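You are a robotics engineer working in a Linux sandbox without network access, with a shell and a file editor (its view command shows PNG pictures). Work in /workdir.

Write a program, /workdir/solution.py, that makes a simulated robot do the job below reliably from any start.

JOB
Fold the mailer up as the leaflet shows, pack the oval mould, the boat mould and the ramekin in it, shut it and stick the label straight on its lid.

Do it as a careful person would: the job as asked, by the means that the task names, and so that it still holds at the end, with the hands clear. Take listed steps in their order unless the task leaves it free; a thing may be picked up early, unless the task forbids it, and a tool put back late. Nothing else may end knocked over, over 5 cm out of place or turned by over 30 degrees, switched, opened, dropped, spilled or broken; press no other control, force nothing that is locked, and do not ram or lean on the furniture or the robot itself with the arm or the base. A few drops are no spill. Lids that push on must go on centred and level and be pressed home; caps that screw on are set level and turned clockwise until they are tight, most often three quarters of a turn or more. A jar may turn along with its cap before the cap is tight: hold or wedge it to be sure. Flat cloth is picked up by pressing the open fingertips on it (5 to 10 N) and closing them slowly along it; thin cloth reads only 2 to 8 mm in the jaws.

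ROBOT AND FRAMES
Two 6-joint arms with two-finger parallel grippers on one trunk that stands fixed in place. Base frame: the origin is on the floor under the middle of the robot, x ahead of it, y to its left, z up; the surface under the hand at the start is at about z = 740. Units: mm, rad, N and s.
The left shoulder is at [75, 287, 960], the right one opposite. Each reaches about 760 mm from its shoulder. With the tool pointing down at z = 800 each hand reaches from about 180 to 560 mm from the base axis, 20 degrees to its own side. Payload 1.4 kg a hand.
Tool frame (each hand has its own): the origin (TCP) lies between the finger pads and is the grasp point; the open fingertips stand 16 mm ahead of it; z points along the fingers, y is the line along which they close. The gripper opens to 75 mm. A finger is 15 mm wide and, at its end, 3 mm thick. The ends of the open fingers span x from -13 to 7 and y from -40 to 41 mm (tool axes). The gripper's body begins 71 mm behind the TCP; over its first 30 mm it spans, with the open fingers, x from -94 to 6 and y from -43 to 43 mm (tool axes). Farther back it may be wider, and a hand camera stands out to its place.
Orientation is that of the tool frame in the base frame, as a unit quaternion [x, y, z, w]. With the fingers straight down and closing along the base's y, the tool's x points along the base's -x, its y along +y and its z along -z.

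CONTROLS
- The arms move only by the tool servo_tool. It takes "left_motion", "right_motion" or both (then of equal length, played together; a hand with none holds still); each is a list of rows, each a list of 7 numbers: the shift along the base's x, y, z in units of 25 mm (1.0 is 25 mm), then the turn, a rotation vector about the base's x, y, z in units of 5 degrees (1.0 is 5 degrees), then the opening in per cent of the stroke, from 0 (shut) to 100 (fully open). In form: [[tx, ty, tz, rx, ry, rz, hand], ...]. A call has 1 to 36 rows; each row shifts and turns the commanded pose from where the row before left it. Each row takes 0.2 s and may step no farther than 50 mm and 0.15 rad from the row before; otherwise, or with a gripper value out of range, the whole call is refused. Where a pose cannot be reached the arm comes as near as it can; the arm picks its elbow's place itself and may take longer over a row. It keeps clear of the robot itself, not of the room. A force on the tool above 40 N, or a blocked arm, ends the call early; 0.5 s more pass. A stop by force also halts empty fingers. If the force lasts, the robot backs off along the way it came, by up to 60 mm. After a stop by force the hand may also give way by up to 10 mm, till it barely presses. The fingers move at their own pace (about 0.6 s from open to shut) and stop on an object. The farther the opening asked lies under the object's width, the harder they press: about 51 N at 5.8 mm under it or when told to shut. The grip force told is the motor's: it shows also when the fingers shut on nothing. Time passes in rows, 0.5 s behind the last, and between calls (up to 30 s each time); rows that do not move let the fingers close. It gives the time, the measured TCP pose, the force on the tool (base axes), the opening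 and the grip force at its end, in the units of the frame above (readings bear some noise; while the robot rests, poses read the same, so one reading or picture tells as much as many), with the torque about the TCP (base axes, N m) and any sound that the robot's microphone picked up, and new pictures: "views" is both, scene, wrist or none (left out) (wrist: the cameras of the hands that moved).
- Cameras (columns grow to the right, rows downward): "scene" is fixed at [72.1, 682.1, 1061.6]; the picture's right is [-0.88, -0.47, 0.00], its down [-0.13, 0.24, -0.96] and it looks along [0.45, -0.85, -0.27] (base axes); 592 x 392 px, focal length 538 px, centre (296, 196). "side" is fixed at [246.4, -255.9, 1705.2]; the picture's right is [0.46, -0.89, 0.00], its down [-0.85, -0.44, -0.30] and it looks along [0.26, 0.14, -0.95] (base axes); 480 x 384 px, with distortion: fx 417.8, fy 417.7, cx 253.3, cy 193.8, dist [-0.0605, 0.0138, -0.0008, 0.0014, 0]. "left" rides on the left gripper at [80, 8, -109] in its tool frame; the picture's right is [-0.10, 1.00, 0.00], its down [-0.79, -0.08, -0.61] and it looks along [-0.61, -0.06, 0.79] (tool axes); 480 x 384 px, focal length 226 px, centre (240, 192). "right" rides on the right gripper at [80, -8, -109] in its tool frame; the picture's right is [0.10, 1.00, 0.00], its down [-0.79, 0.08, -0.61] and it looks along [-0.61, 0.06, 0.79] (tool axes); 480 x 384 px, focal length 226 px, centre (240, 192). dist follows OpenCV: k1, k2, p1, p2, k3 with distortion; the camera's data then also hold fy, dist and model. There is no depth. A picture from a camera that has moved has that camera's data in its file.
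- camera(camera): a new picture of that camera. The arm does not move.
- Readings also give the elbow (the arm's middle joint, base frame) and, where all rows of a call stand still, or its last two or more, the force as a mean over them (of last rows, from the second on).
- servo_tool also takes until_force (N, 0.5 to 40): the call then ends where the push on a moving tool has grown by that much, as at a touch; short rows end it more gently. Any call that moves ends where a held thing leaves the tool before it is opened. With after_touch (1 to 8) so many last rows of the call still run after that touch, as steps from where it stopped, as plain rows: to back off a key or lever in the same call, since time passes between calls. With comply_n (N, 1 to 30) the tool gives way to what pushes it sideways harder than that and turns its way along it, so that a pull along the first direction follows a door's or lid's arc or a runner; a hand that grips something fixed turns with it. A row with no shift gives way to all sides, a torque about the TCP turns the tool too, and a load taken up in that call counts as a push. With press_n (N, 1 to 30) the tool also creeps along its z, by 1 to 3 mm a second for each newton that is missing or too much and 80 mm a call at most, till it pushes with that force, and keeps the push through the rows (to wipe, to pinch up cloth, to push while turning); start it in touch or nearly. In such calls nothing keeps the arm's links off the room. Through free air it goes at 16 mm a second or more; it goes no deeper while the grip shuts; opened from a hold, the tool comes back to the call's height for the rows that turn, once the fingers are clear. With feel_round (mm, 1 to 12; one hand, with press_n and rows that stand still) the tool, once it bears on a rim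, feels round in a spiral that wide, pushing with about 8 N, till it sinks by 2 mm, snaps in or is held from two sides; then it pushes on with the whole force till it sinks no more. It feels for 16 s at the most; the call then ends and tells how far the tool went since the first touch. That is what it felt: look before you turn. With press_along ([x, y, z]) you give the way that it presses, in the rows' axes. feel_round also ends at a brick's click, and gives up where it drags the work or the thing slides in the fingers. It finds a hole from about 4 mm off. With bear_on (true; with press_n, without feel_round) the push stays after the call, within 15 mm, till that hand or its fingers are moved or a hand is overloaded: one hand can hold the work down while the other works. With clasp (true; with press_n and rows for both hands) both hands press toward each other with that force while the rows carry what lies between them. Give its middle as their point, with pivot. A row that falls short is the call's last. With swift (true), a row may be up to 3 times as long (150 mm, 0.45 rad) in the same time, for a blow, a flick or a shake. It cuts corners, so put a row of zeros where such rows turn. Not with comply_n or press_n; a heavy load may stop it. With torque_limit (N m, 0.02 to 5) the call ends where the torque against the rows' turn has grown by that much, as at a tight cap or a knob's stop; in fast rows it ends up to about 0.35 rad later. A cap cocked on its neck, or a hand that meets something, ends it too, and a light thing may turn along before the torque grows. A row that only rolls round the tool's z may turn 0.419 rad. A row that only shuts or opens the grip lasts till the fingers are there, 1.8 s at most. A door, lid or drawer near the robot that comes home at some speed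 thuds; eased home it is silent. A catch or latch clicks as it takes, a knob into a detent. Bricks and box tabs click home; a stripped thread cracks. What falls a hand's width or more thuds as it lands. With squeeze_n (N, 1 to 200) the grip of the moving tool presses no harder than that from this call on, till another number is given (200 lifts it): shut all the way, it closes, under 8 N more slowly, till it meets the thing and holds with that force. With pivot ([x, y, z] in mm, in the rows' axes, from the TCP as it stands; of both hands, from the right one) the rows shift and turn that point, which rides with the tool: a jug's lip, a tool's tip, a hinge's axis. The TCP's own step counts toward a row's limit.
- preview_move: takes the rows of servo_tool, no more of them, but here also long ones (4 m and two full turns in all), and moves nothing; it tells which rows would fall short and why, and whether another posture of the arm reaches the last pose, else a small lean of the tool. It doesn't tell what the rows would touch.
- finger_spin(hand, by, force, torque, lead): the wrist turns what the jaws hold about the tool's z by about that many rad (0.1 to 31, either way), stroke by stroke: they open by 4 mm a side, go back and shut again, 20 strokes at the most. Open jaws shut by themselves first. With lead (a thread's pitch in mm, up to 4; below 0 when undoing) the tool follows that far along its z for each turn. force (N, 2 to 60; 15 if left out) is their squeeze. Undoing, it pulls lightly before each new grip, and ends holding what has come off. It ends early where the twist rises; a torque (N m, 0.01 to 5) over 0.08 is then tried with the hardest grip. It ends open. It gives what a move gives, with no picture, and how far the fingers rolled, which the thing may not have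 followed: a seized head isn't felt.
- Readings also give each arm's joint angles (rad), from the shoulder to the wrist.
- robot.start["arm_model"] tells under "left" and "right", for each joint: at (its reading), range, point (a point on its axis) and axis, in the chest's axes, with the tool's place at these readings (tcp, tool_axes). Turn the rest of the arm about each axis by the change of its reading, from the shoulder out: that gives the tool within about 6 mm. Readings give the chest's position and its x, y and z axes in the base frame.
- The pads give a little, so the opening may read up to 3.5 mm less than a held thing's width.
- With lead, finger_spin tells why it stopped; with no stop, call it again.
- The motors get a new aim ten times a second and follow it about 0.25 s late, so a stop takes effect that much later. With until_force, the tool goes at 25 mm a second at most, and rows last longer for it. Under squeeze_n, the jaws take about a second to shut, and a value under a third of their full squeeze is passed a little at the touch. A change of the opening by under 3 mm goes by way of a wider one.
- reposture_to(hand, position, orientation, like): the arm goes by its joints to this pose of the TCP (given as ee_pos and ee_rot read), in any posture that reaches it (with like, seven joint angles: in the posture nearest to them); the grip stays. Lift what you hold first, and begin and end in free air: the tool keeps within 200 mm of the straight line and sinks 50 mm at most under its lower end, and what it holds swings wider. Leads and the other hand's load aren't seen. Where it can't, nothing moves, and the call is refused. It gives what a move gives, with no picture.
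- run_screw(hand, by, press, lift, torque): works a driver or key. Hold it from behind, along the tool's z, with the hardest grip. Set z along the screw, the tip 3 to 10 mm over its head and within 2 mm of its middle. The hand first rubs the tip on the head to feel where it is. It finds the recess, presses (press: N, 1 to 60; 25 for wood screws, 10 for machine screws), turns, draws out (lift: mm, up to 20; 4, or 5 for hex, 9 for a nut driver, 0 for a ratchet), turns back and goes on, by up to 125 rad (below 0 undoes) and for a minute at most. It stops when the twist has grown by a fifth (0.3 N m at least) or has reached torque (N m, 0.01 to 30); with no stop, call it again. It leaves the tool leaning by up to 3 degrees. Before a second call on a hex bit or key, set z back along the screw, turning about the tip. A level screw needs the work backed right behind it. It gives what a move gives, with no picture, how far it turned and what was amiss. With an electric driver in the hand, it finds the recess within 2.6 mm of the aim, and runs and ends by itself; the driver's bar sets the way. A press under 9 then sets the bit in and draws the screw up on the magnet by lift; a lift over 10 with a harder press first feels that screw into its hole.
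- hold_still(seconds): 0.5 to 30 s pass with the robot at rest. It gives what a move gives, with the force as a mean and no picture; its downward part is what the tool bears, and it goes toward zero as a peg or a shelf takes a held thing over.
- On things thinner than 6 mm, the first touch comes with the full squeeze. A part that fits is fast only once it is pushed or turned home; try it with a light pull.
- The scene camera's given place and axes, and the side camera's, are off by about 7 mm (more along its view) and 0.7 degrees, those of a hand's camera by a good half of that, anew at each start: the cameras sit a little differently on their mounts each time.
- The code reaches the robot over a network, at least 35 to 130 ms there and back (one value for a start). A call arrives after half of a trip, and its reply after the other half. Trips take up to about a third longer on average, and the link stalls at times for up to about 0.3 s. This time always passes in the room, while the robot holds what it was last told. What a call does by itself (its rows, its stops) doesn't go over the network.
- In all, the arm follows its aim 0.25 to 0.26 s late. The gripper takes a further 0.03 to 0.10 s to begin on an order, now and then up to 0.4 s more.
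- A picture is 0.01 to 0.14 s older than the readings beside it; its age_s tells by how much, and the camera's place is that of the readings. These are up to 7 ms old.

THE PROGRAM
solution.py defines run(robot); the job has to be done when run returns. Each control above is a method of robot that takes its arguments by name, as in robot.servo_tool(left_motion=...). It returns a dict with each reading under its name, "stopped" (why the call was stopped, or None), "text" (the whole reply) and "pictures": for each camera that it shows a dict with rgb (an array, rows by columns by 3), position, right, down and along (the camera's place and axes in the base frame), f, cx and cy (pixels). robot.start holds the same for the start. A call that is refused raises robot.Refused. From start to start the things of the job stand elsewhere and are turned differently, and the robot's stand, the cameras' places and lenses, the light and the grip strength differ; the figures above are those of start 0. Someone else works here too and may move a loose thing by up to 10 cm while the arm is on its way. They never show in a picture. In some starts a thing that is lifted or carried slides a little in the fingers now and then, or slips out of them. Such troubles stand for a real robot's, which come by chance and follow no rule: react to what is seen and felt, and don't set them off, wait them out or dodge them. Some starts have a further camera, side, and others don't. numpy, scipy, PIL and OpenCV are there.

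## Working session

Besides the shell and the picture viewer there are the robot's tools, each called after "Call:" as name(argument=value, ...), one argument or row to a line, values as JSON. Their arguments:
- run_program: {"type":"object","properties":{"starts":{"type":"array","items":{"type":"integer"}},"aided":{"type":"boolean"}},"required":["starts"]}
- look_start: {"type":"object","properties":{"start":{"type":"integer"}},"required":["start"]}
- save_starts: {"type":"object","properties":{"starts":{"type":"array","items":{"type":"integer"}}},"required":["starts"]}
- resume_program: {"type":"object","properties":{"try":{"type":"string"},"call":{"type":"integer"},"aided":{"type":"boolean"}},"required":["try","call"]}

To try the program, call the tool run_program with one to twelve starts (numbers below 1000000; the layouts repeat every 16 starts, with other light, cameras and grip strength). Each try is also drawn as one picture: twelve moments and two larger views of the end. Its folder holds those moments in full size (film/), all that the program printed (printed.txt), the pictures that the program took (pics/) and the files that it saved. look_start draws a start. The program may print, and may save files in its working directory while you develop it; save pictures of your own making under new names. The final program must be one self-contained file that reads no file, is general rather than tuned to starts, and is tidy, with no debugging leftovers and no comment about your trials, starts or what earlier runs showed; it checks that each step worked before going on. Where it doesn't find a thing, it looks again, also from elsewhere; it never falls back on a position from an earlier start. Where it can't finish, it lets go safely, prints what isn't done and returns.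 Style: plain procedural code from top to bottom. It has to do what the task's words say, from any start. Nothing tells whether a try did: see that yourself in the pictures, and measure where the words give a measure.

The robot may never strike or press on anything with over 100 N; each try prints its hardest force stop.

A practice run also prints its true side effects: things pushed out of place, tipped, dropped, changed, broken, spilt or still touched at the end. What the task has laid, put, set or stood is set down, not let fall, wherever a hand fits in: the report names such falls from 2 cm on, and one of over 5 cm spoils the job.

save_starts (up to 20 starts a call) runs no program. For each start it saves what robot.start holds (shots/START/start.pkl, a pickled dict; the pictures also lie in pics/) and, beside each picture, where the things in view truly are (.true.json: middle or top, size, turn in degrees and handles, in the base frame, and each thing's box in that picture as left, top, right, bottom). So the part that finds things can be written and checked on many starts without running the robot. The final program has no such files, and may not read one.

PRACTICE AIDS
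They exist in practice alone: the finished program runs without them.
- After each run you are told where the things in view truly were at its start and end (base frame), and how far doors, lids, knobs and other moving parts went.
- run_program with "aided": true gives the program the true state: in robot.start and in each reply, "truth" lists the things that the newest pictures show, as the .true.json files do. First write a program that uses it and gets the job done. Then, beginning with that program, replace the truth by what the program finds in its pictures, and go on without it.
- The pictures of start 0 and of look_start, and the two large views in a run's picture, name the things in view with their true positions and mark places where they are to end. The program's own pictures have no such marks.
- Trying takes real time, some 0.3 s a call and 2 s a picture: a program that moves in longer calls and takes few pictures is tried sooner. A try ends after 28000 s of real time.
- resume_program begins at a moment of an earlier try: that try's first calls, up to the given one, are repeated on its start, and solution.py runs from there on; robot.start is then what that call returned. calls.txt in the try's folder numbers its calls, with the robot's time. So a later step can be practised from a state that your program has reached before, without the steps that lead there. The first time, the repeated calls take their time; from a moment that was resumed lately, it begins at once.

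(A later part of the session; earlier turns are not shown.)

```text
truly, parts that move: mailer left outer wall turns from 90 (shut) to 0 (open) degrees: -0 at the start, -0.2 to 90.4 on the way, 89.5 at the end; mailer left wall top turns from 90 (shut) to 0 (open) degrees: -0 at the start, -0 to 98.8 on the way, 94 at the end; mailer right outer wall turns from 90 (shut) to 0 (open) degrees: -0 at the start, -0 to 90.3 on the way, 89.5 at the end; mailer right wall top turns from 90 (shut) to 0 (open) degrees: -0 at the start, -0 to 98.2 on the way, 93.2 at the end; mailer right back ear turns from 90 (shut) to 0 (open) degrees: 0 at the start, -78.8 to 172 on the way, 89.5 at the end; mailer left inner wall turns from 90 (shut) to 0 (open) degrees: -0 at the start, -0.1 to 105.7 on the way, 85.3 at the end; mailer right inner wall turns from 90 (shut) to 0 (open) degrees: -0 at the start, -0.1 to 102.4 on the way, 86.1 at the end; mailer left front ear turns from 90 (shut) to 0 (open) degrees: -0 at the start, -72.4 to 165.3 on the way, 89.4 at the end
The mailer is folded, packed, shut and labelled.

start 137: the program ran to its end; ended at 1299 s after 741 calls; force stops 0; side effects: none; picture: runs/118_start137/film.png
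truly, at the start (base frame, mm): mailer middle [419.0, -167.0, 741.0], turned -55.0 degrees; oval mould middle [400.0, -395.0, 749.0], turned -60.0 degrees; mailer inside top [422.0, -165.0, 743.0], turned -55.0 degrees; boat mould middle [394.0, 114.0, 748.0], turned -74.0 degrees; ramekin middle [522.0, 110.0, 751.0], turned -141.0 degrees; label middle [581.0, -469.0, 815.0], turned -108.0 degrees; mailer left inner wall middle [315.0, -18.0, 741.0], turned to -0.0 degrees (shut 90.0, open 0.0); mailer left wall top middle [333.0, -44.0, 741.0], turned to -0.0 degrees (shut 90.0, open 0.0); mailer left outer wall middle [352.0, -70.0, 741.0], turned to -0.0 degrees (shut 90.0, open 0.0); mailer left front ear middle [293.0, -124.0, 741.0], turned to -0.0 degrees (shut 90.0, open 0.0); mailer left back ear middle [423.0, -34.0, 741.0], turned to 0.0 degrees (shut 90.0, open 0.0); mailer front wall middle [353.0, -213.0, 741.0], turned to 0.0 degrees (shut 90.0, open 0.0); mailer left lid wing middle [494.0, 5.0, 741.0], turned to 0.0 degrees (shut 90.0, open 0.0); mailer right front ear middle [415.0, -300.0, 741.0], turned to -0.0 degrees (shut 90.0, open 0.0); mailer back wall middle [485.0, -121.0, 741.0], turned to -0.0 degrees (shut 90.0, open 0.0); plain silver cup middle [368.0, 250.0, 753.0], turned -128.0 degrees
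truly, at the end (base frame, mm): mailer middle [390.0, -46.0, 741.0], turned -92.0 degrees; oval mould middle [399.0, -2.0, 752.0], turned -85.0 degrees; mailer inside top [394.0, -46.0, 743.0], turned -92.0 degrees; boat mould middle [390.0, -95.0, 751.0], turned -101.0 degrees; ramekin middle [398.0, -54.0, 754.0], turned 126.0 degrees; label middle [385.0, -66.0, 799.0], turned -93.0 degrees; mailer right wall top middle [386.0, -131.0, 799.0], turned to 92.9 degrees (shut 90.0, open 0.0); mailer right front ear middle [355.0, -129.0, 771.0], turned to 89.4 degrees (shut 90.0, open 0.0); plain silver cup middle [368.0, 250.0, 753.0], turned -128.0 degrees; mailer right outer wall middle [386.0, -134.0, 771.0], turned to 89.5 degrees (shut 90.0, open 0.0); mailer right lid wing middle [388.0, -122.0, 776.0], turned to 92.8 degrees (shut 90.0, open 0.0); mailer right inner wall middle [387.0, -127.0, 771.0], turned to 86.3 degrees (shut 90.0, open 0.0); mailer right back ear middle [415.0, -132.0, 769.0], turned to 89.5 degrees (shut 90.0, open 0.0); plain silver cup middle [368.0, 325.0, 753.0], turned -141.0 degrees; fluted gold cup middle [444.0, 250.0, 753.0], turned -128.0 degrees; mailer lid middle [390.0, -46.0, 797.0], turned to 91.3 degrees (shut 90.0, open 0.0)
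truly, parts that move: mailer left inner wall turns from 90 (shut) to 0 (open) degrees: -0 at the start, -0.1 to 111 on the way, 85.3 at the end; mailer left wall top turns from 90 (shut) to 0 (open) degrees: -0 at the start, -0 to 99 on the way, 94 at the end; mailer left outer wall turns from 90 (shut) to 0 (open) degrees: -0 at the start, -0.2 to 90.5 on the way, 89.5 at the end; mailer left front ear turns from 90 (shut) to 0 (open) degrees: -0 at the start, -76.2 to 165.1 on the way, 89.4 at the end; mailer left back ear turns from 90 (shut) to 0 (open) degrees: 0 at the start, -37.3 to 172 on the way, 89.5 at the end; mailer front wall turns from 90 (shut) to 0 (open) degrees: 0 at the start, 0 to 160.7 on the way, 85 at the end; mailer left lid wing turns from 90 (shut) to 0 (open) degrees: 0 at the start, 0 to 172 on the way, 91.4 at the end; mailer right front ear turns from 90 (shut) to 0 (open) degrees: -0 at the start, -76.2 to 165 on the way, 89.4 at the end
The mailer is folded, packed, shut and labelled.

start 138: the program ran to its end; ended at 897 s after 496 calls; force stops 1, the hardest at 40 N; side effects: none; picture: runs/118_start138/film.png
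truly, at the start (base frame, mm): mailer middle [479.0, 9.0, 741.0], turned -100.0 degrees; oval mould middle [430.0, -268.0, 749.0], turned 3.0 degrees; mailer inside top [483.0, 8.0, 743.0], turned -100.0 degrees; boat mould middle [490.0, 304.0, 748.0], turned -69.0 degrees; ramekin middle [614.0, 239.0, 751.0], turned 30.0 degrees; label middle [553.0, -331.0, 815.0], turned -79.0 degrees; mailer right front ear middle [383.0, -83.0, 741.0], turned to -0.0 degrees (shut 90.0, open 0.0); mailer left front ear middle [420.0, 128.0, 741.0], turned to -0.0 degrees (shut 90.0, open 0.0); mailer front wall middle [400.0, 23.0, 741.0], turned to 0.0 degrees (shut 90.0, open 0.0); mailer right inner wall middle [448.0, -170.0, 741.0], turned to -0.0 degrees (shut 90.0, open 0.0); mailer right wall top middle [453.0, -139.0, 741.0], turned to -0.0 degrees (shut 90.0, open 0.0); mailer right outer wall middle [459.0, -107.0, 741.0], turned to -0.0 degrees (shut 90.0, open 0.0); mailer left outer wall middle [499.0, 124.0, 741.0], turned to -0.0 degrees (shut 90.0, open 0.0); mailer left wall top middle [505.0, 156.0, 741.0], turned to -0.0 degrees (shut 90.0, open 0.0); mailer left inner wall middle [510.0, 187.0, 741.0], turned to -0.0 degrees (shut 90.0, open 0.0); mailer right back ear middle [538.0, -111.0, 741.0], turned to 0.0 degrees (shut 90.0, open 0.0)
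truly, at the end (base frame, mm): mailer middle [403.0, 17.0, 741.0], turned -89.0 degrees; oval mould middle [410.0, 68.0, 752.0], turned 87.0 degrees; mailer inside top [407.0, 17.0, 743.0], turned -89.0 degrees; boat mould middle [401.0, -35.0, 751.0], turned -95.0 degrees; ramekin middle [414.0, 68.0, 771.0], turned -58.0 degrees; label middle [553.0, -331.0, 815.0], turned -79.0 degrees; mailer left lid wing middle [458.0, 116.0, 850.0], turned to -1.2 degrees (shut 90.0, open 0.0); mailer left wall top middle [402.0, 102.0, 799.0], turned to 92.4 degrees (shut 90.0, open 0.0); mailer right lid wing middle [461.0, -80.0, 850.0], turned to -0.1 degrees (shut 90.0, open 0.0); mailer left front ear middle [371.0, 102.0, 770.0], turned to 89.4 degrees (shut 90.0, open 0.0); mailer right wall top middle [404.0, -68.0, 799.0], turned to 94.5 degrees (shut 90.0, open 0.0); mailer left outer wall middle [402.0, 106.0, 771.0], turned to 89.5 degrees (shut 90.0, open 0.0); mailer left inner wall middle [402.0, 99.0, 771.0], turned to 86.9 degrees (shut 90.0, open 0.0); mailer right outer wall middle [404.0, -71.0, 771.0], turned to 89.5 degrees (shut 90.0, open 0.0); mailer left back ear middle [432.0, 103.0, 770.0], turned to 89.4 degrees (shut 90.0, open 0.0); mailer right inner wall middle [404.0, -64.0, 771.0], turned to 84.7 degrees (shut 90.0, open 0.0)
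truly, parts that move: mailer right front ear turns from 90 (shut) to 0 (open) degrees: -0 at the start, -78.9 to 164.7 on the way, 89.4 at the end; mailer left front ear turns from 90 (shut) to 0 (open) degrees: -0 at the start, -78.9 to 164.5 on the way, 89.4 at the end; mailer front wall turns from 90 (shut) to 0 (open) degrees: 0 at the start, 0 to 161.6 on the way, 87 at the end; mailer right inner wall turns from 90 (shut) to 0 (open) degrees: -0 at the start, -0 to 109.2 on the way, 84.7 at the end; mailer right wall top turns from 90 (shut) to 0 (open) degrees: -0 at the start, -0 to 98.9 on the way, 94.5 at the end; mailer right outer wall turns from 90 (shut) to 0 (open) degrees: -0 at the start, -0.1 to 90 on the way, 89.5 at the end; mailer left outer wall turns from 90 (shut) to 0 (open) degrees: -0 at the start, -0.2 to 90.4 on the way, 89.5 at the end; mailer left wall top turns from 90 (shut) to 0 (open) degrees: -0 at the start, -0 to 99 on the way, 92.4 at the end
Stopped: the ramekin is not to be seen. Not done: packing, the lid's wings, shutting the lid, the label.

start 139: the program ran to its end; ended at 1219 s after 678 calls; force stops 0; side effects: none; picture: runs/118_start139/film.png
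truly, at the start (base frame, mm): mailer middle [427.0, -25.0, 741.0], turned -90.0 degrees; oval mould middle [450.0, -374.0, 749.0], turned -26.0 degrees; mailer inside top [431.0, -25.0, 743.0], turned -90.0 degrees; boat mould middle [470.0, 304.0, 748.0], turned 167.0 degrees; ramekin middle [577.0, 300.0, 751.0], turned 129.0 degrees; label middle [524.0, -355.0, 815.0], turned -90.0 degrees; plain silver cup middle [418.0, 475.0, 753.0], turned -141.0 degrees; plain silver cup middle [418.0, 400.0, 753.0], turned -128.0 degrees; mailer right front ear middle [348.0, -132.0, 741.0], turned to -0.0 degrees (shut 90.0, open 0.0); plain silver cup middle [418.0, 550.0, 753.0], turned -154.0 degrees; mailer right wall top middle [427.0, -174.0, 741.0], turned to -0.0 degrees (shut 90.0, open 0.0); mailer right outer wall middle [427.0, -142.0, 741.0], turned to -0.0 degrees (shut 90.0, open 0.0); mailer right inner wall middle [427.0, -206.0, 741.0], turned to -0.0 degrees (shut 90.0, open 0.0); mailer front wall middle [347.0, -24.0, 741.0], turned to -0.0 degrees (shut 90.0, open 0.0); plain silver cup middle [418.0, 625.0, 753.0], turned -167.0 degrees; fluted gold cup middle [494.0, 475.0, 753.0], turned -141.0 degrees
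truly, at the end (base frame, mm): mailer middle [399.0, 8.0, 741.0], turned -88.0 degrees; oval mould middle [405.0, 50.0, 752.0], turned 96.0 degrees; mailer inside top [403.0, 9.0, 743.0], turned -88.0 degrees; boat mould middle [409.0, -44.0, 751.0], turned 78.0 degrees; ramekin middle [414.0, -2.0, 754.0], turned 41.0 degrees; label middle [400.0, -14.0, 799.0], turned -88.0 degrees; mailer right wall top middle [403.0, -77.0, 799.0], turned to 93.4 degrees (shut 90.0, open 0.0); mailer left wall top middle [395.0, 94.0, 799.0], turned to 94.3 degrees (shut 90.0, open 0.0); mailer right front ear middle [371.0, -78.0, 771.0], turned to 89.4 degrees (shut 90.0, open 0.0); mailer left front ear middle [364.0, 92.0, 771.0], turned to 89.4 degrees (shut 90.0, open 0.0); mailer right outer wall middle [403.0, -80.0, 771.0], turned to 89.5 degrees (shut 90.0, open 0.0); mailer right lid wing middle [403.0, -68.0, 776.0], turned to 91.8 degrees (shut 90.0, open 0.0); mailer right inner wall middle [402.0, -73.0, 771.0], turned to 85.9 degrees (shut 90.0, open 0.0); mailer left outer wall middle [395.0, 97.0, 771.0], turned to 89.5 degrees (shut 90.0, open 0.0); mailer left lid wing middle [397.0, 85.0, 776.0], turned to 92.2 degrees (shut 90.0, open 0.0); mailer left inner wall middle [395.0, 90.0, 771.0], turned to 85.0 degrees (shut 90.0, open 0.0)
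truly, parts that move: mailer right front ear turns from 90 (shut) to 0 (open) degrees: -0 at the start, -76.8 to 164.5 on the way, 89.4 at the end; mailer right wall top turns from 90 (shut) to 0 (open) degrees: -0 at the start, -0 to 98.9 on the way, 93.4 at the end; mailer right outer wall turns from 90 (shut) to 0 (open) degrees: -0 at the start, -0 to 90 on the way, 89.5 at the end; mailer right inner wall turns from 90 (shut) to 0 (open) degrees: -0 at the start, -0 to 109.7 on the way, 85.9 at the end; mailer front wall turns from 90 (shut) to 0 (open) degrees: -0 at the start, -0 to 160.8 on the way, 85 at the end; mailer left front ear turns from 90 (shut) to 0 (open) degrees: -0 at the start, -76.8 to 164.4 on the way, 89.4 at the end; mailer left inner wall turns from 90 (shut) to 0 (open) degrees: -0 at the start, -0.1 to 108.6 on the way, 85 at the end; mailer left wall top turns from 90 (shut) to 0 (open) degrees: -0 at the start, -0 to 99.2 on the way, 94.3 at the end
The mailer is folded, packed, shut and labelled.

start 140: the program ran to its end; ended at 1348 s after 783 calls; force stops 0; side effects: none; picture: runs/118_start140/film.png
truly, at the start (base frame, mm): mailer middle [437.0, 12.0, 741.0], turned -60.0 degrees; oval mould middle [419.0, -245.0, 749.0], turned -64.0 degrees; mailer inside top [440.0, 14.0, 743.0], turned -60.0 degrees; boat mould middle [356.0, 181.0, 751.0], turned 27.0 degrees; ramekin middle [585.0, 287.0, 751.0], turned -96.0 degrees; label middle [516.0, -356.0, 815.0], turned -82.0 degrees; mailer left inner wall middle [347.0, 169.0, 741.0], turned to 0.0 degrees (shut 90.0, open 0.0); mailer left wall top middle [363.0, 142.0, 741.0], turned to -0.0 degrees (shut 90.0, open 0.0); mailer left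 outer wall middle [379.0, 114.0, 741.0], turned to -0.0 degrees (shut 90.0, open 0.0); mailer left back ear middle [452.0, 144.0, 741.0], turned to 0.0 degrees (shut 90.0, open 0.0); mailer left front ear middle [315.0, 66.0, 742.0], turned to -0.0 degrees (shut 90.0, open 0.0); mailer left lid wing middle [527.0, 176.0, 741.0], turned to 0.0 degrees (shut 90.0, open 0.0); mailer back wall middle [507.0, 52.0, 741.0], turned to -0.0 degrees (shut 90.0, open 0.0); mailer front wall middle [367.0, -28.0, 741.0], turned to -0.0 degrees (shut 90.0, open 0.0); plain silver cup middle [368.0, 400.0, 753.0], turned -128.0 degrees; mailer lid middle [575.0, 91.0, 741.0], turned to -0.0 degrees (shut 90.0, open 0.0)
truly, at the end (base frame, mm): mailer middle [390.0, -9.0, 741.0], turned -91.0 degrees; oval mould middle [397.0, 33.0, 752.0], turned -84.0 degrees; boat mould middle [391.0, -59.0, 751.0], turned 77.0 degrees; label middle [392.0, -26.0, 799.0], turned -91.0 degrees; mailer left wall top middle [392.0, 76.0, 799.0], turned to 94.4 degrees (shut 90.0, open 0.0); mailer right wall top middle [388.0, -94.0, 799.0], turned to 93.4 degrees (shut 90.0, open 0.0); mailer left front ear middle [361.0, 77.0, 771.0], turned to 89.4 degrees (shut 90.0, open 0.0); mailer left outer wall middle [392.0, 80.0, 771.0], turned to 89.5 degrees (shut 90.0, open 0.0); mailer right front ear middle [357.0, -93.0, 771.0], turned to 89.4 degrees (shut 90.0, open 0.0); mailer left lid wing middle [393.0, 67.0, 776.0], turned to 92.4 degrees (shut 90.0, open 0.0); mailer left inner wall middle [392.0, 72.0, 771.0], turned to 84.9 degrees (shut 90.0, open 0.0); mailer right outer wall middle [388.0, -97.0, 771.0], turned to 89.5 degrees (shut 90.0, open 0.0); mailer right inner wall middle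 [389.0, -90.0, 771.0], turned to 85.9 degrees (shut 90.0, open 0.0); mailer right lid wing middle [390.0, -85.0, 776.0], turned to 92.0 degrees (shut 90.0, open 0.0); mailer left back ear middle [421.0, 76.0, 769.0], turned to 89.5 degrees (shut 90.0, open 0.0); mailer right back ear middle [417.0, -95.0, 769.0], turned to 89.5 degrees (shut 90.0, open 0.0)
truly, parts that move: mailer left inner wall turns from 90 (shut) to 0 (open) degrees: 0 at the start, 0 to 107.8 on the way, 84.9 at the end; mailer left wall top turns from 90 (shut) to 0 (open) degrees: -0 at the start, -0.1 to 98.5 on the way, 94.4 at the end; mailer left outer wall turns from 90 (shut) to 0 (open) degrees: -0 at the start, -0.2 to 90.5 on the way, 89.5 at the end; mailer left back ear turns from 90 (shut) to 0 (open) degrees: 0 at the start, -42.5 to 172 on the way, 89.5 at the end; mailer left front ear turns from 90 (shut) to 0 (open) degrees: -0 at the start, -78.9 to 164.1 on the way, 89.4 at the end; mailer left lid wing turns from 90 (shut) to 0 (open) degrees: 0 at the start, -1.7 to 172 on the way, 92.4 at the end; mailer back wall turns from 90 (shut) to 0 (open) degrees: -0 at the start, -0 to 162.4 on the way, 91.3 at the end; mailer front wall turns from 90 (shut) to 0 (open) degrees: -0 at the start, -0.1 to 161.5 on the way, 85 at the end
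The mailer is folded, packed, shut and labelled.

start 141: the program ran to its end; ended at 1390 s after 802 calls; force stops 0; side effects: none; picture: runs/118_start141/film.png
truly, at the start (base frame, mm): mailer middle [347.0, 46.0, 741.0], turned -83.0 degrees; oval mould middle [323.0, -254.0, 749.0], turned 2.0 degrees; mailer inside top [351.0, 47.0, 743.0], turned -83.0 degrees; boat mould middle [601.0, 220.0, 748.0], turned -169.0 degrees; ramekin middle [408.0, 311.0, 751.0], turned -78.0 degrees; label middle [470.0, -311.0, 815.0], turned -69.0 degrees; mailer left outer wall middle [332.0, 163.0, 741.0], turned to -0.0 degrees (shut 90.0, open 0.0); mailer left front ear middle [254.0, 143.0, 741.0], turned to -0.0 degrees (shut 90.0, open 0.0); mailer left wall top middle [328.0, 195.0, 741.0], turned to -0.0 degrees (shut 90.0, open 0.0); mailer front wall middle [267.0, 36.0, 741.0], turned to 0.0 degrees (shut 90.0, open 0.0); mailer left back ear middle [411.0, 163.0, 741.0], turned to 0.0 degrees (shut 90.0, open 0.0); mailer left inner wall middle [324.0, 226.0, 741.0], turned to -0.0 degrees (shut 90.0, open 0.0); mailer back wall middle [427.0, 56.0, 741.0], turned to -0.0 degrees (shut 90.0, open 0.0); mailer right front ear middle [282.0, -70.0, 741.0], turned to -0.0 degrees (shut 90.0, open 0.0); mailer left lid wing middle [493.0, 164.0, 741.0], turned to 0.0 degrees (shut 90.0, open 0.0); mailer right outer wall middle [362.0, -70.0, 741.0], turned to -0.0 degrees (shut 90.0, open 0.0)
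truly, at the end (base frame, mm): mailer middle [377.0, 11.0, 741.0], turned -91.0 degrees; oval mould middle [383.0, 59.0, 752.0], turned -86.0 degrees; mailer inside top [381.0, 11.0, 743.0], turned -91.0 degrees; boat mould middle [372.0, -36.0, 751.0], turned -85.0 degrees; ramekin middle [386.0, 7.0, 754.0], turned -156.0 degrees; label middle [374.0, -9.0, 799.0], turned -91.0 degrees; mailer left wall top middle [378.0, 96.0, 799.0], turned to 93.8 degrees (shut 90.0, open 0.0); mailer left front ear middle [347.0, 96.0, 771.0], turned to 89.4 degrees (shut 90.0, open 0.0); mailer left outer wall middle [378.0, 99.0, 771.0], turned to 89.5 degrees (shut 90.0, open 0.0); mailer right wall top middle [375.0, -74.0, 799.0], turned to 92.8 degrees (shut 90.0, open 0.0); mailer left lid wing middle [379.0, 88.0, 776.0], turned to 90.1 degrees (shut 90.0, open 0.0); mailer left inner wall middle [378.0, 92.0, 771.0], turned to 85.5 degrees (shut 90.0, open 0.0); mailer left back ear middle [407.0, 95.0, 769.0], turned to 89.5 degrees (shut 90.0, open 0.0); mailer right front ear middle [344.0, -74.0, 771.0], turned to 89.4 degrees (shut 90.0, open 0.0); mailer right outer wall middle [375.0, -78.0, 771.0], turned to 89.5 degrees (shut 90.0, open 0.0); mailer right lid wing middle [376.0, -66.0, 776.0], turned to 91.3 degrees (shut 90.0, open 0.0)
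truly, parts that move: mailer left outer wall turns from 90 (shut) to 0 (open) degrees: -0 at the start, -0.2 to 90.4 on the way, 89.5 at the end; mailer left front ear turns from 90 (shut) to 0 (open) degrees: -0 at the start, -78.9 to 164.1 on the way, 89.4 at the end; mailer left wall top turns from 90 (shut) to 0 (open) degrees: -0 at the start, -0 to 99.1 on the way, 93.8 at the end; mailer front wall turns from 90 (shut) to 0 (open) degrees: 0 at the start, 0 to 161.6 on the way, 85.1 at the end; mailer left back ear turns from 90 (shut) to 0 (open) degrees: 0 at the start, -39.5 to 172 on the way, 89.5 at the end; mailer left inner wall turns from 90 (shut) to 0 (open) degrees: -0 at the start, -0.1 to 110.9 on the way, 85.5 at the end; mailer back wall turns from 90 (shut) to 0 (open) degrees: -0 at the start, -0 to 161.3 on the way, 91.2 at the end; mailer right front ear turns from 90 (shut) to 0 (open) degrees: -0 at the start, -78.9 to 164.4 on the way, 89.4 at the end
The mailer is folded, packed, shut and labelled.

start 150: the program ran to its end; ended at 1234 s after 686 calls; force stops 0; side effects: none; picture: runs/118_start150/film.png
truly, at the start (base frame, mm): mailer middle [393.0, -22.0, 741.0], turned -92.0 degrees; oval mould middle [298.0, -469.0, 749.0], turned -139.0 degrees; mailer inside top [397.0, -22.0, 743.0], turned -92.0 degrees; boat mould middle [447.0, 225.0, 748.0], turned 81.0 degrees; ramekin middle [594.0, 95.0, 753.0], turned -46.0 degrees; label middle [503.0, -381.0, 815.0], turned -74.0 degrees; mailer left front ear middle [319.0, 89.0, 741.0], turned to -0.0 degrees (shut 90.0, open 0.0); mailer right inner wall middle [386.0, -203.0, 741.0], turned to 0.0 degrees (shut 90.0, open 0.0); mailer right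 wall top middle [387.0, -171.0, 741.0], turned to 0.0 degrees (shut 90.0, open 0.0); mailer left outer wall middle [398.0, 96.0, 741.0], turned to -0.0 degrees (shut 90.0, open 0.0); mailer right outer wall middle [388.0, -139.0, 741.0], turned to -0.0 degrees (shut 90.0, open 0.0); mailer left wall top middle [399.0, 128.0, 741.0], turned to -0.0 degrees (shut 90.0, open 0.0); mailer right front ear middle [310.0, -126.0, 741.0], turned to -0.0 degrees (shut 90.0, open 0.0); mailer front wall middle [313.0, -18.0, 741.0], turned to 0.0 degrees (shut 90.0, open 0.0); mailer left inner wall middle [401.0, 159.0, 741.0], turned to -0.0 degrees (shut 90.0, open 0.0); mailer right back ear middle [468.0, -132.0, 741.0], turned to 0.0 degrees (shut 90.0, open 0.0)
truly, at the end (base frame, mm): mailer middle [393.0, -35.0, 741.0], turned -84.0 degrees; oval mould middle [396.0, 8.0, 752.0], turned -78.0 degrees; mailer inside top [397.0, -35.0, 743.0], turned -84.0 degrees; ramekin middle [408.0, -43.0, 754.0], turned 149.0 degrees; label middle [397.0, -55.0, 799.0], turned -85.0 degrees; mailer right wall top middle [401.0, -120.0, 799.0], turned to 93.7 degrees (shut 90.0, open 0.0); mailer right front ear middle [369.0, -123.0, 771.0], turned to 89.4 degrees (shut 90.0, open 0.0); plain silver cup middle [318.0, 300.0, 753.0], turned -128.0 degrees; mailer right outer wall middle [401.0, -123.0, 771.0], turned to 89.5 degrees (shut 90.0, open 0.0); mailer right lid wing middle [401.0, -110.0, 776.0], turned to 93.7 degrees (shut 90.0, open 0.0); mailer right inner wall middle [400.0, -116.0, 771.0], turned to 85.6 degrees (shut 90.0, open 0.0); fluted gold cup middle [394.0, 300.0, 753.0], turned -128.0 degrees; plain silver cup middle [318.0, 375.0, 753.0], turned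 -141.0 degrees; mailer left wall top middle [384.0, 50.0, 799.0], turned to 94.3 degrees (shut 90.0, open 0.0); mailer lid middle [393.0, -35.0, 797.0], turned to 91.3 degrees (shut 90.0, open 0.0); mailer front wall middle [339.0, -40.0, 770.0], turned to 84.9 degrees (shut 90.0, open 0.0)
truly, parts that move: mailer left front ear turns from 90 (shut) to 0 (open) degrees: -0 at the start, -78.1 to 164.1 on the way, 89.4 at the end; mailer right inner wall turns from 90 (shut) to 0 (open) degrees: 0 at the start, -0.7 to 108.1 on the way, 85.6 at the end; mailer right wall top turns from 90 (shut) to 0 (open) degrees: 0 at the start, -0.9 to 98.8 on the way, 93.7 at the end; mailer left outer wall turns from 90 (shut) to 0 (open) degrees: -0 at the start, -0.2 to 90.4 on the way, 89.5 at the end; mailer right outer wall turns from 90 (shut) to 0 (open) degrees: -0 at the start, -0 to 90 on the way, 89.5 at the end; mailer left wall top turns from 90 (shut) to 0 (open) degrees: -0 at the start, -0 to 99.1 on the way, 94.3 at the end; mailer right front ear turns from 90 (shut) to 0 (open) degrees: -0 at the start, -78.1 to 164.6 on the way, 89.4 at the end; mailer front wall turns from 90 (shut) to 0 (open) degrees: 0 at the start, 0 to 161.2 on the way, 84.9 at the end
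The mailer is folded, packed, shut and labelled.

start 151: the program ran to its end; ended at 1236 s after 724 calls; force stops 0; side effects: none; picture: runs/118_start151/film.png
truly, at the start (base frame, mm): mailer middle [430.0, -10.0, 741.0], turned -94.0 degrees; oval mould middle [424.0, -350.0, 749.0], turned 65.0 degrees; mailer inside top [434.0, -10.0, 743.0], turned -94.0 degrees; boat mould middle [415.0, 253.0, 748.0], turned -109.0 degrees; ramekin middle [595.0, 158.0, 751.0], turned -118.0 degrees; label middle [545.0, -293.0, 815.0], turned -79.0 degrees; mailer right front ear middle [342.0, -111.0, 741.0], turned to -0.0 degrees (shut 90.0, open 0.0); mailer left front ear middle [359.0, 103.0, 741.0], turned to -0.0 degrees (shut 90.0, open 0.0); mailer right wall top middle [418.0, -159.0, 741.0], turned to -0.0 degrees (shut 90.0, open 0.0); mailer right inner wall middle [416.0, -191.0, 741.0], turned to -0.0 degrees (shut 90.0, open 0.0); mailer right outer wall middle [421.0, -127.0, 741.0], turned to -0.0 degrees (shut 90.0, open 0.0); mailer front wall middle [350.0, -4.0, 741.0], turned to 0.0 degrees (shut 90.0, open 0.0); mailer left outer wall middle [438.0, 107.0, 741.0], turned to -0.0 degrees (shut 90.0, open 0.0); mailer left wall top middle [441.0, 140.0, 741.0], turned to -0.0 degrees (shut 90.0, open 0.0); mailer right back ear middle [500.0, -123.0, 741.0], turned to 0.0 degrees (shut 90.0, open 0.0); mailer left inner wall middle [443.0, 171.0, 741.0], turned to -0.0 degrees (shut 90.0, open 0.0)
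truly, at the end (base frame, mm): mailer middle [382.0, 29.0, 741.0], turned -87.0 degrees; oval mould middle [377.0, 71.0, 752.0], turned 92.0 degrees; mailer inside top [386.0, 30.0, 743.0], turned -87.0 degrees; ramekin middle [390.0, 21.0, 754.0], turned 116.0 degrees; label middle [383.0, 9.0, 799.0], turned -86.0 degrees; mailer left wall top middle [377.0, 115.0, 799.0], turned to 94.3 degrees (shut 90.0, open 0.0); mailer left front ear middle [345.0, 113.0, 771.0], turned to 89.4 degrees (shut 90.0, open 0.0); mailer left outer wall middle [377.0, 118.0, 771.0], turned to 89.5 degrees (shut 90.0, open 0.0); mailer left lid wing middle [378.0, 106.0, 776.0], turned to 92.1 degrees (shut 90.0, open 0.0); mailer left inner wall middle [377.0, 111.0, 771.0], turned to 84.9 degrees (shut 90.0, open 0.0); mailer left back ear middle [405.0, 116.0, 769.0], turned to 89.5 degrees (shut 90.0, open 0.0); plain silver cup middle [368.0, 350.0, 753.0], turned -128.0 degrees; mailer right wall top middle [387.0, -56.0, 799.0], turned to 93.2 degrees (shut 90.0, open 0.0); mailer right front ear middle [355.0, -57.0, 771.0], turned to 89.4 degrees (shut 90.0, open 0.0); mailer right outer wall middle [387.0, -59.0, 771.0], turned to 89.5 degrees (shut 90.0, open 0.0); mailer lid middle [382.0, 29.0, 797.0], turned to 91.3 degrees (shut 90.0, open 0.0)
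truly, parts that move: mailer right front ear turns from 90 (shut) to 0 (open) degrees: -0 at the start, -78.9 to 164.8 on the way, 89.4 at the end; mailer left front ear turns from 90 (shut) to 0 (open) degrees: -0 at the start, -78.9 to 164.3 on the way, 89.4 at the end; mailer right wall top turns from 90 (shut) to 0 (open) degrees: -0 at the start, -0 to 99.1 on the way, 93.2 at the end; mailer right inner wall turns from 90 (shut) to 0 (open) degrees: -0 at the start, -0.1 to 109.9 on the way, 86.1 at the end; mailer right outer wall turns from 90 (shut) to 0 (open) degrees: -0 at the start, -0 to 90.3 on the way, 89.5 at the end; mailer front wall turns from 90 (shut) to 0 (open) degrees: 0 at the start, -0.4 to 161.3 on the way, 85 at the end; mailer left outer wall turns from 90 (shut) to 0 (open) degrees: -0 at the start, -0.2 to 90.4 on the way, 89.5 at the end; mailer left wall top turns from 90 (shut) to 0 (open) degrees: -0 at the start, -0 to 99.1 on the way, 94.3 at the end
The mailer is folded, packed, shut and labelled.

start 152: the program ran to its end; ended at 1270 s after 724 calls; force stops 0; side effects: none; picture: runs/118_start152/film.png
truly, at the start (base frame, mm): mailer middle [275.0, -117.0, 741.0], turned -90.0 degrees; oval mould middle [281.0, -426.0, 749.0], turned -66.0 degrees; mailer inside top [279.0, -117.0, 743.0], turned -90.0 degrees; boat mould middle [511.0, 170.0, 748.0], turned 128.0 degrees; ramekin middle [419.0, 116.0, 751.0], turned -2.0 degrees; label middle [448.0, -364.0, 815.0], turned -71.0 degrees; plain silver cup middle [268.0, 375.0, 753.0], turned -141.0 degrees; fluted gold cup middle [344.0, 375.0, 753.0], turned -141.0 degrees; plain silver cup middle [268.0, 450.0, 753.0], turned -154.0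 degrees; fluted gold cup middle [344.0, 450.0, 753.0], turned -154.0 degrees; mailer right back ear middle [355.0, -224.0, 741.0], turned to 0.0 degrees (shut 90.0, open 0.0); mailer right wall top middle [276.0, -267.0, 741.0], turned to -0.0 degrees (shut 90.0, open 0.0); mailer right outer wall middle [276.0, -234.0, 741.0], turned to -0.0 degrees (shut 90.0, open 0.0); mailer right inner wall middle [276.0, -298.0, 741.0], turned to -0.0 degrees (shut 90.0, open 0.0); plain silver cup middle [268.0, 300.0, 753.0], turned -128.0 degrees; fluted gold cup middle [344.0, 300.0, 753.0], turned -128.0 degrees
truly, at the end (base frame, mm): mailer middle [384.0, -42.0, 741.0], turned -88.0 degrees; oval mould middle [390.0, 3.0, 752.0], turned -80.0 degrees; mailer inside top [388.0, -42.0, 743.0], turned -88.0 degrees; boat mould middle [389.0, -92.0, 751.0], turned 97.0 degrees; ramekin middle [399.0, -49.0, 754.0], turned -136.0 degrees; label middle [383.0, -62.0, 799.0], turned -88.0 degrees; mailer right wall top middle [388.0, -127.0, 799.0], turned to 93.5 degrees (shut 90.0, open 0.0); mailer right front ear middle [356.0, -128.0, 771.0], turned to 89.4 degrees (shut 90.0, open 0.0); mailer right outer wall middle [388.0, -130.0, 771.0], turned to 89.5 degrees (shut 90.0, open 0.0); mailer right lid wing middle [388.0, -117.0, 776.0], turned to 93.6 degrees (shut 90.0, open 0.0); mailer right inner wall middle [387.0, -123.0, 771.0], turned to 85.7 degrees (shut 90.0, open 0.0); fluted gold cup middle [344.0, 300.0, 753.0], turned -128.0 degrees; plain silver cup middle [268.0, 300.0, 753.0], turned -128.0 degrees; mailer right back ear middle [416.0, -126.0, 769.0], turned to 89.5 degrees (shut 90.0, open 0.0); mailer lid middle [385.0, -42.0, 797.0], turned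 to 91.3 degrees (shut 90.0, open 0.0); mailer left wall top middle [381.0, 43.0, 799.0], turned to 94.0 degrees (shut 90.0, open 0.0)
truly, parts that move: mailer right back ear turns from 90 (shut) to 0 (open) degrees: 0 at the start, -77.6 to 172 on the way, 89.5 at the end; mailer right wall top turns from 90 (shut) to 0 (open) degrees: -0 at the start, -0 to 98.8 on the way, 93.5 at the end; mailer right outer wall turns from 90 (shut) to 0 (open) degrees: -0 at the start, -0 to 90.4 on the way, 89.5 at the end; mailer right inner wall turns from 90 (shut) to 0 (open) degrees: -0 at the start, -0.1 to 108.4 on the way, 85.7 at the end; mailer left inner wall turns from 90 (shut) to 0 (open) degrees: -0 at the start, -0.1 to 108 on the way, 85.3 at the end; mailer right front ear turns from 90 (shut) to 0 (open) degrees: -0 at the start, -74.5 to 164.5 on the way, 89.4 at the end; mailer left wall top turns from 90 (shut) to 0 (open) degrees: -0 at the start, -0 to 99.1 on the way, 94 at the end; mailer left outer wall turns from 90 (shut) to 0 (open) degrees: -0 at the start, -0.2 to 90.5 on the way, 89.5 at the end
The mailer is folded, packed, shut and labelled.

start 153: the program ran to its end; ended at 1408 s after 804 calls; force stops 0; side effects: none; picture: runs/118_start153/film.png
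truly, at the start (base frame, mm): mailer middle [419.0, -167.0, 741.0], turned -55.0 degrees; oval mould middle [400.0, -396.0, 749.0], turned -60.0 degrees; mailer inside top [422.0, -165.0, 743.0], turned -55.0 degrees; boat mould middle [394.0, 113.0, 748.0], turned -74.0 degrees; ramekin middle [522.0, 109.0, 751.0], turned -141.0 degrees; label middle [581.0, -469.0, 815.0], turned -108.0 degrees; mailer front wall middle [353.0, -213.0, 741.0], turned to 0.0 degrees (shut 90.0, open 0.0); plain silver cup middle [368.0, 400.0, 753.0], turned -154.0 degrees; mailer right front ear middle [415.0, -300.0, 741.0], turned to -0.0 degrees (shut 90.0, open 0.0); mailer left front ear middle [292.0, -124.0, 741.0], turned to -0.0 degrees (shut 90.0, open 0.0); plain silver cup middle [368.0, 325.0, 753.0], turned -141.0 degrees; plain silver cup middle [368.0, 475.0, 753.0], turned -167.0 degrees; fluted gold cup middle [444.0, 400.0, 753.0], turned -154.0 degrees; plain silver cup middle [368.0, 250.0, 753.0], turned -128.0 degrees; fluted gold cup middle [444.0, 325.0, 753.0], turned -141.0 degrees; mailer right outer wall middle [486.0, -264.0, 741.0], turned to -0.0 degrees (shut 90.0, open 0.0)
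truly, at the end (base frame, mm): mailer middle [387.0, -57.0, 741.0], turned -93.0 degrees; oval mould middle [397.0, -16.0, 752.0], turned -84.0 degrees; mailer inside top [391.0, -57.0, 743.0], turned -93.0 degrees; boat mould middle [386.0, -110.0, 751.0], turned -101.0 degrees; ramekin middle [399.0, -69.0, 754.0], turned 172.0 degrees; label middle [388.0, -72.0, 799.0], turned -94.0 degrees; mailer right wall top middle [383.0, -142.0, 799.0], turned to 92.6 degrees (shut 90.0, open 0.0); plain silver cup middle [368.0, 250.0, 753.0], turned -128.0 degrees; mailer right front ear middle [351.0, -140.0, 771.0], turned to 89.4 degrees (shut 90.0, open 0.0); mailer right outer wall middle [382.0, -145.0, 771.0], turned to 89.5 degrees (shut 90.0, open 0.0); mailer right lid wing middle [384.0, -133.0, 776.0], turned to 91.8 degrees (shut 90.0, open 0.0); mailer right inner wall middle [383.0, -138.0, 771.0], turned to 86.7 degrees (shut 90.0, open 0.0); plain silver cup middle [368.0, 325.0, 753.0], turned -141.0 degrees; fluted gold cup middle [444.0, 250.0, 753.0], turned -128.0 degrees; mailer lid middle [388.0, -57.0, 797.0], turned to 91.3 degrees (shut 90.0, open 0.0); fluted gold cup middle [444.0, 325.0, 753.0], turned -141.0 degrees
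truly, parts that move: mailer front wall turns from 90 (shut) to 0 (open) degrees: 0 at the start, 0 to 161.3 on the way, 84.6 at the end; mailer right front ear turns from 90 (shut) to 0 (open) degrees: -0 at the start, -78.6 to 164.7 on the way, 89.4 at the end; mailer left front ear turns from 90 (shut) to 0 (open) degrees: -0 at the start, -78.6 to 164.6 on the way, 89.4 at the end; mailer right outer wall turns from 90 (shut) to 0 (open) degrees: -0 at the start, -0 to 90.4 on the way, 89.5 at the end; mailer left inner wall turns from 90 (shut) to 0 (open) degrees: -0 at the start, -0.1 to 110.8 on the way, 85.4 at the end; mailer left outer wall turns from 90 (shut) to 0 (open) degrees: -0 at the start, -0.2 to 90.5 on the way, 89.5 at the end; mailer left wall top turns from 90 (shut) to 0 (open) degrees: -0 at the start, -0 to 98.7 on the way, 93.9 at the end; mailer right wall top turns from 90 (shut) to 0 (open) degrees: -0 at the start, -0 to 98.8 on the way, 92.6 at the end
The mailer is folded, packed, shut and labelled.
```

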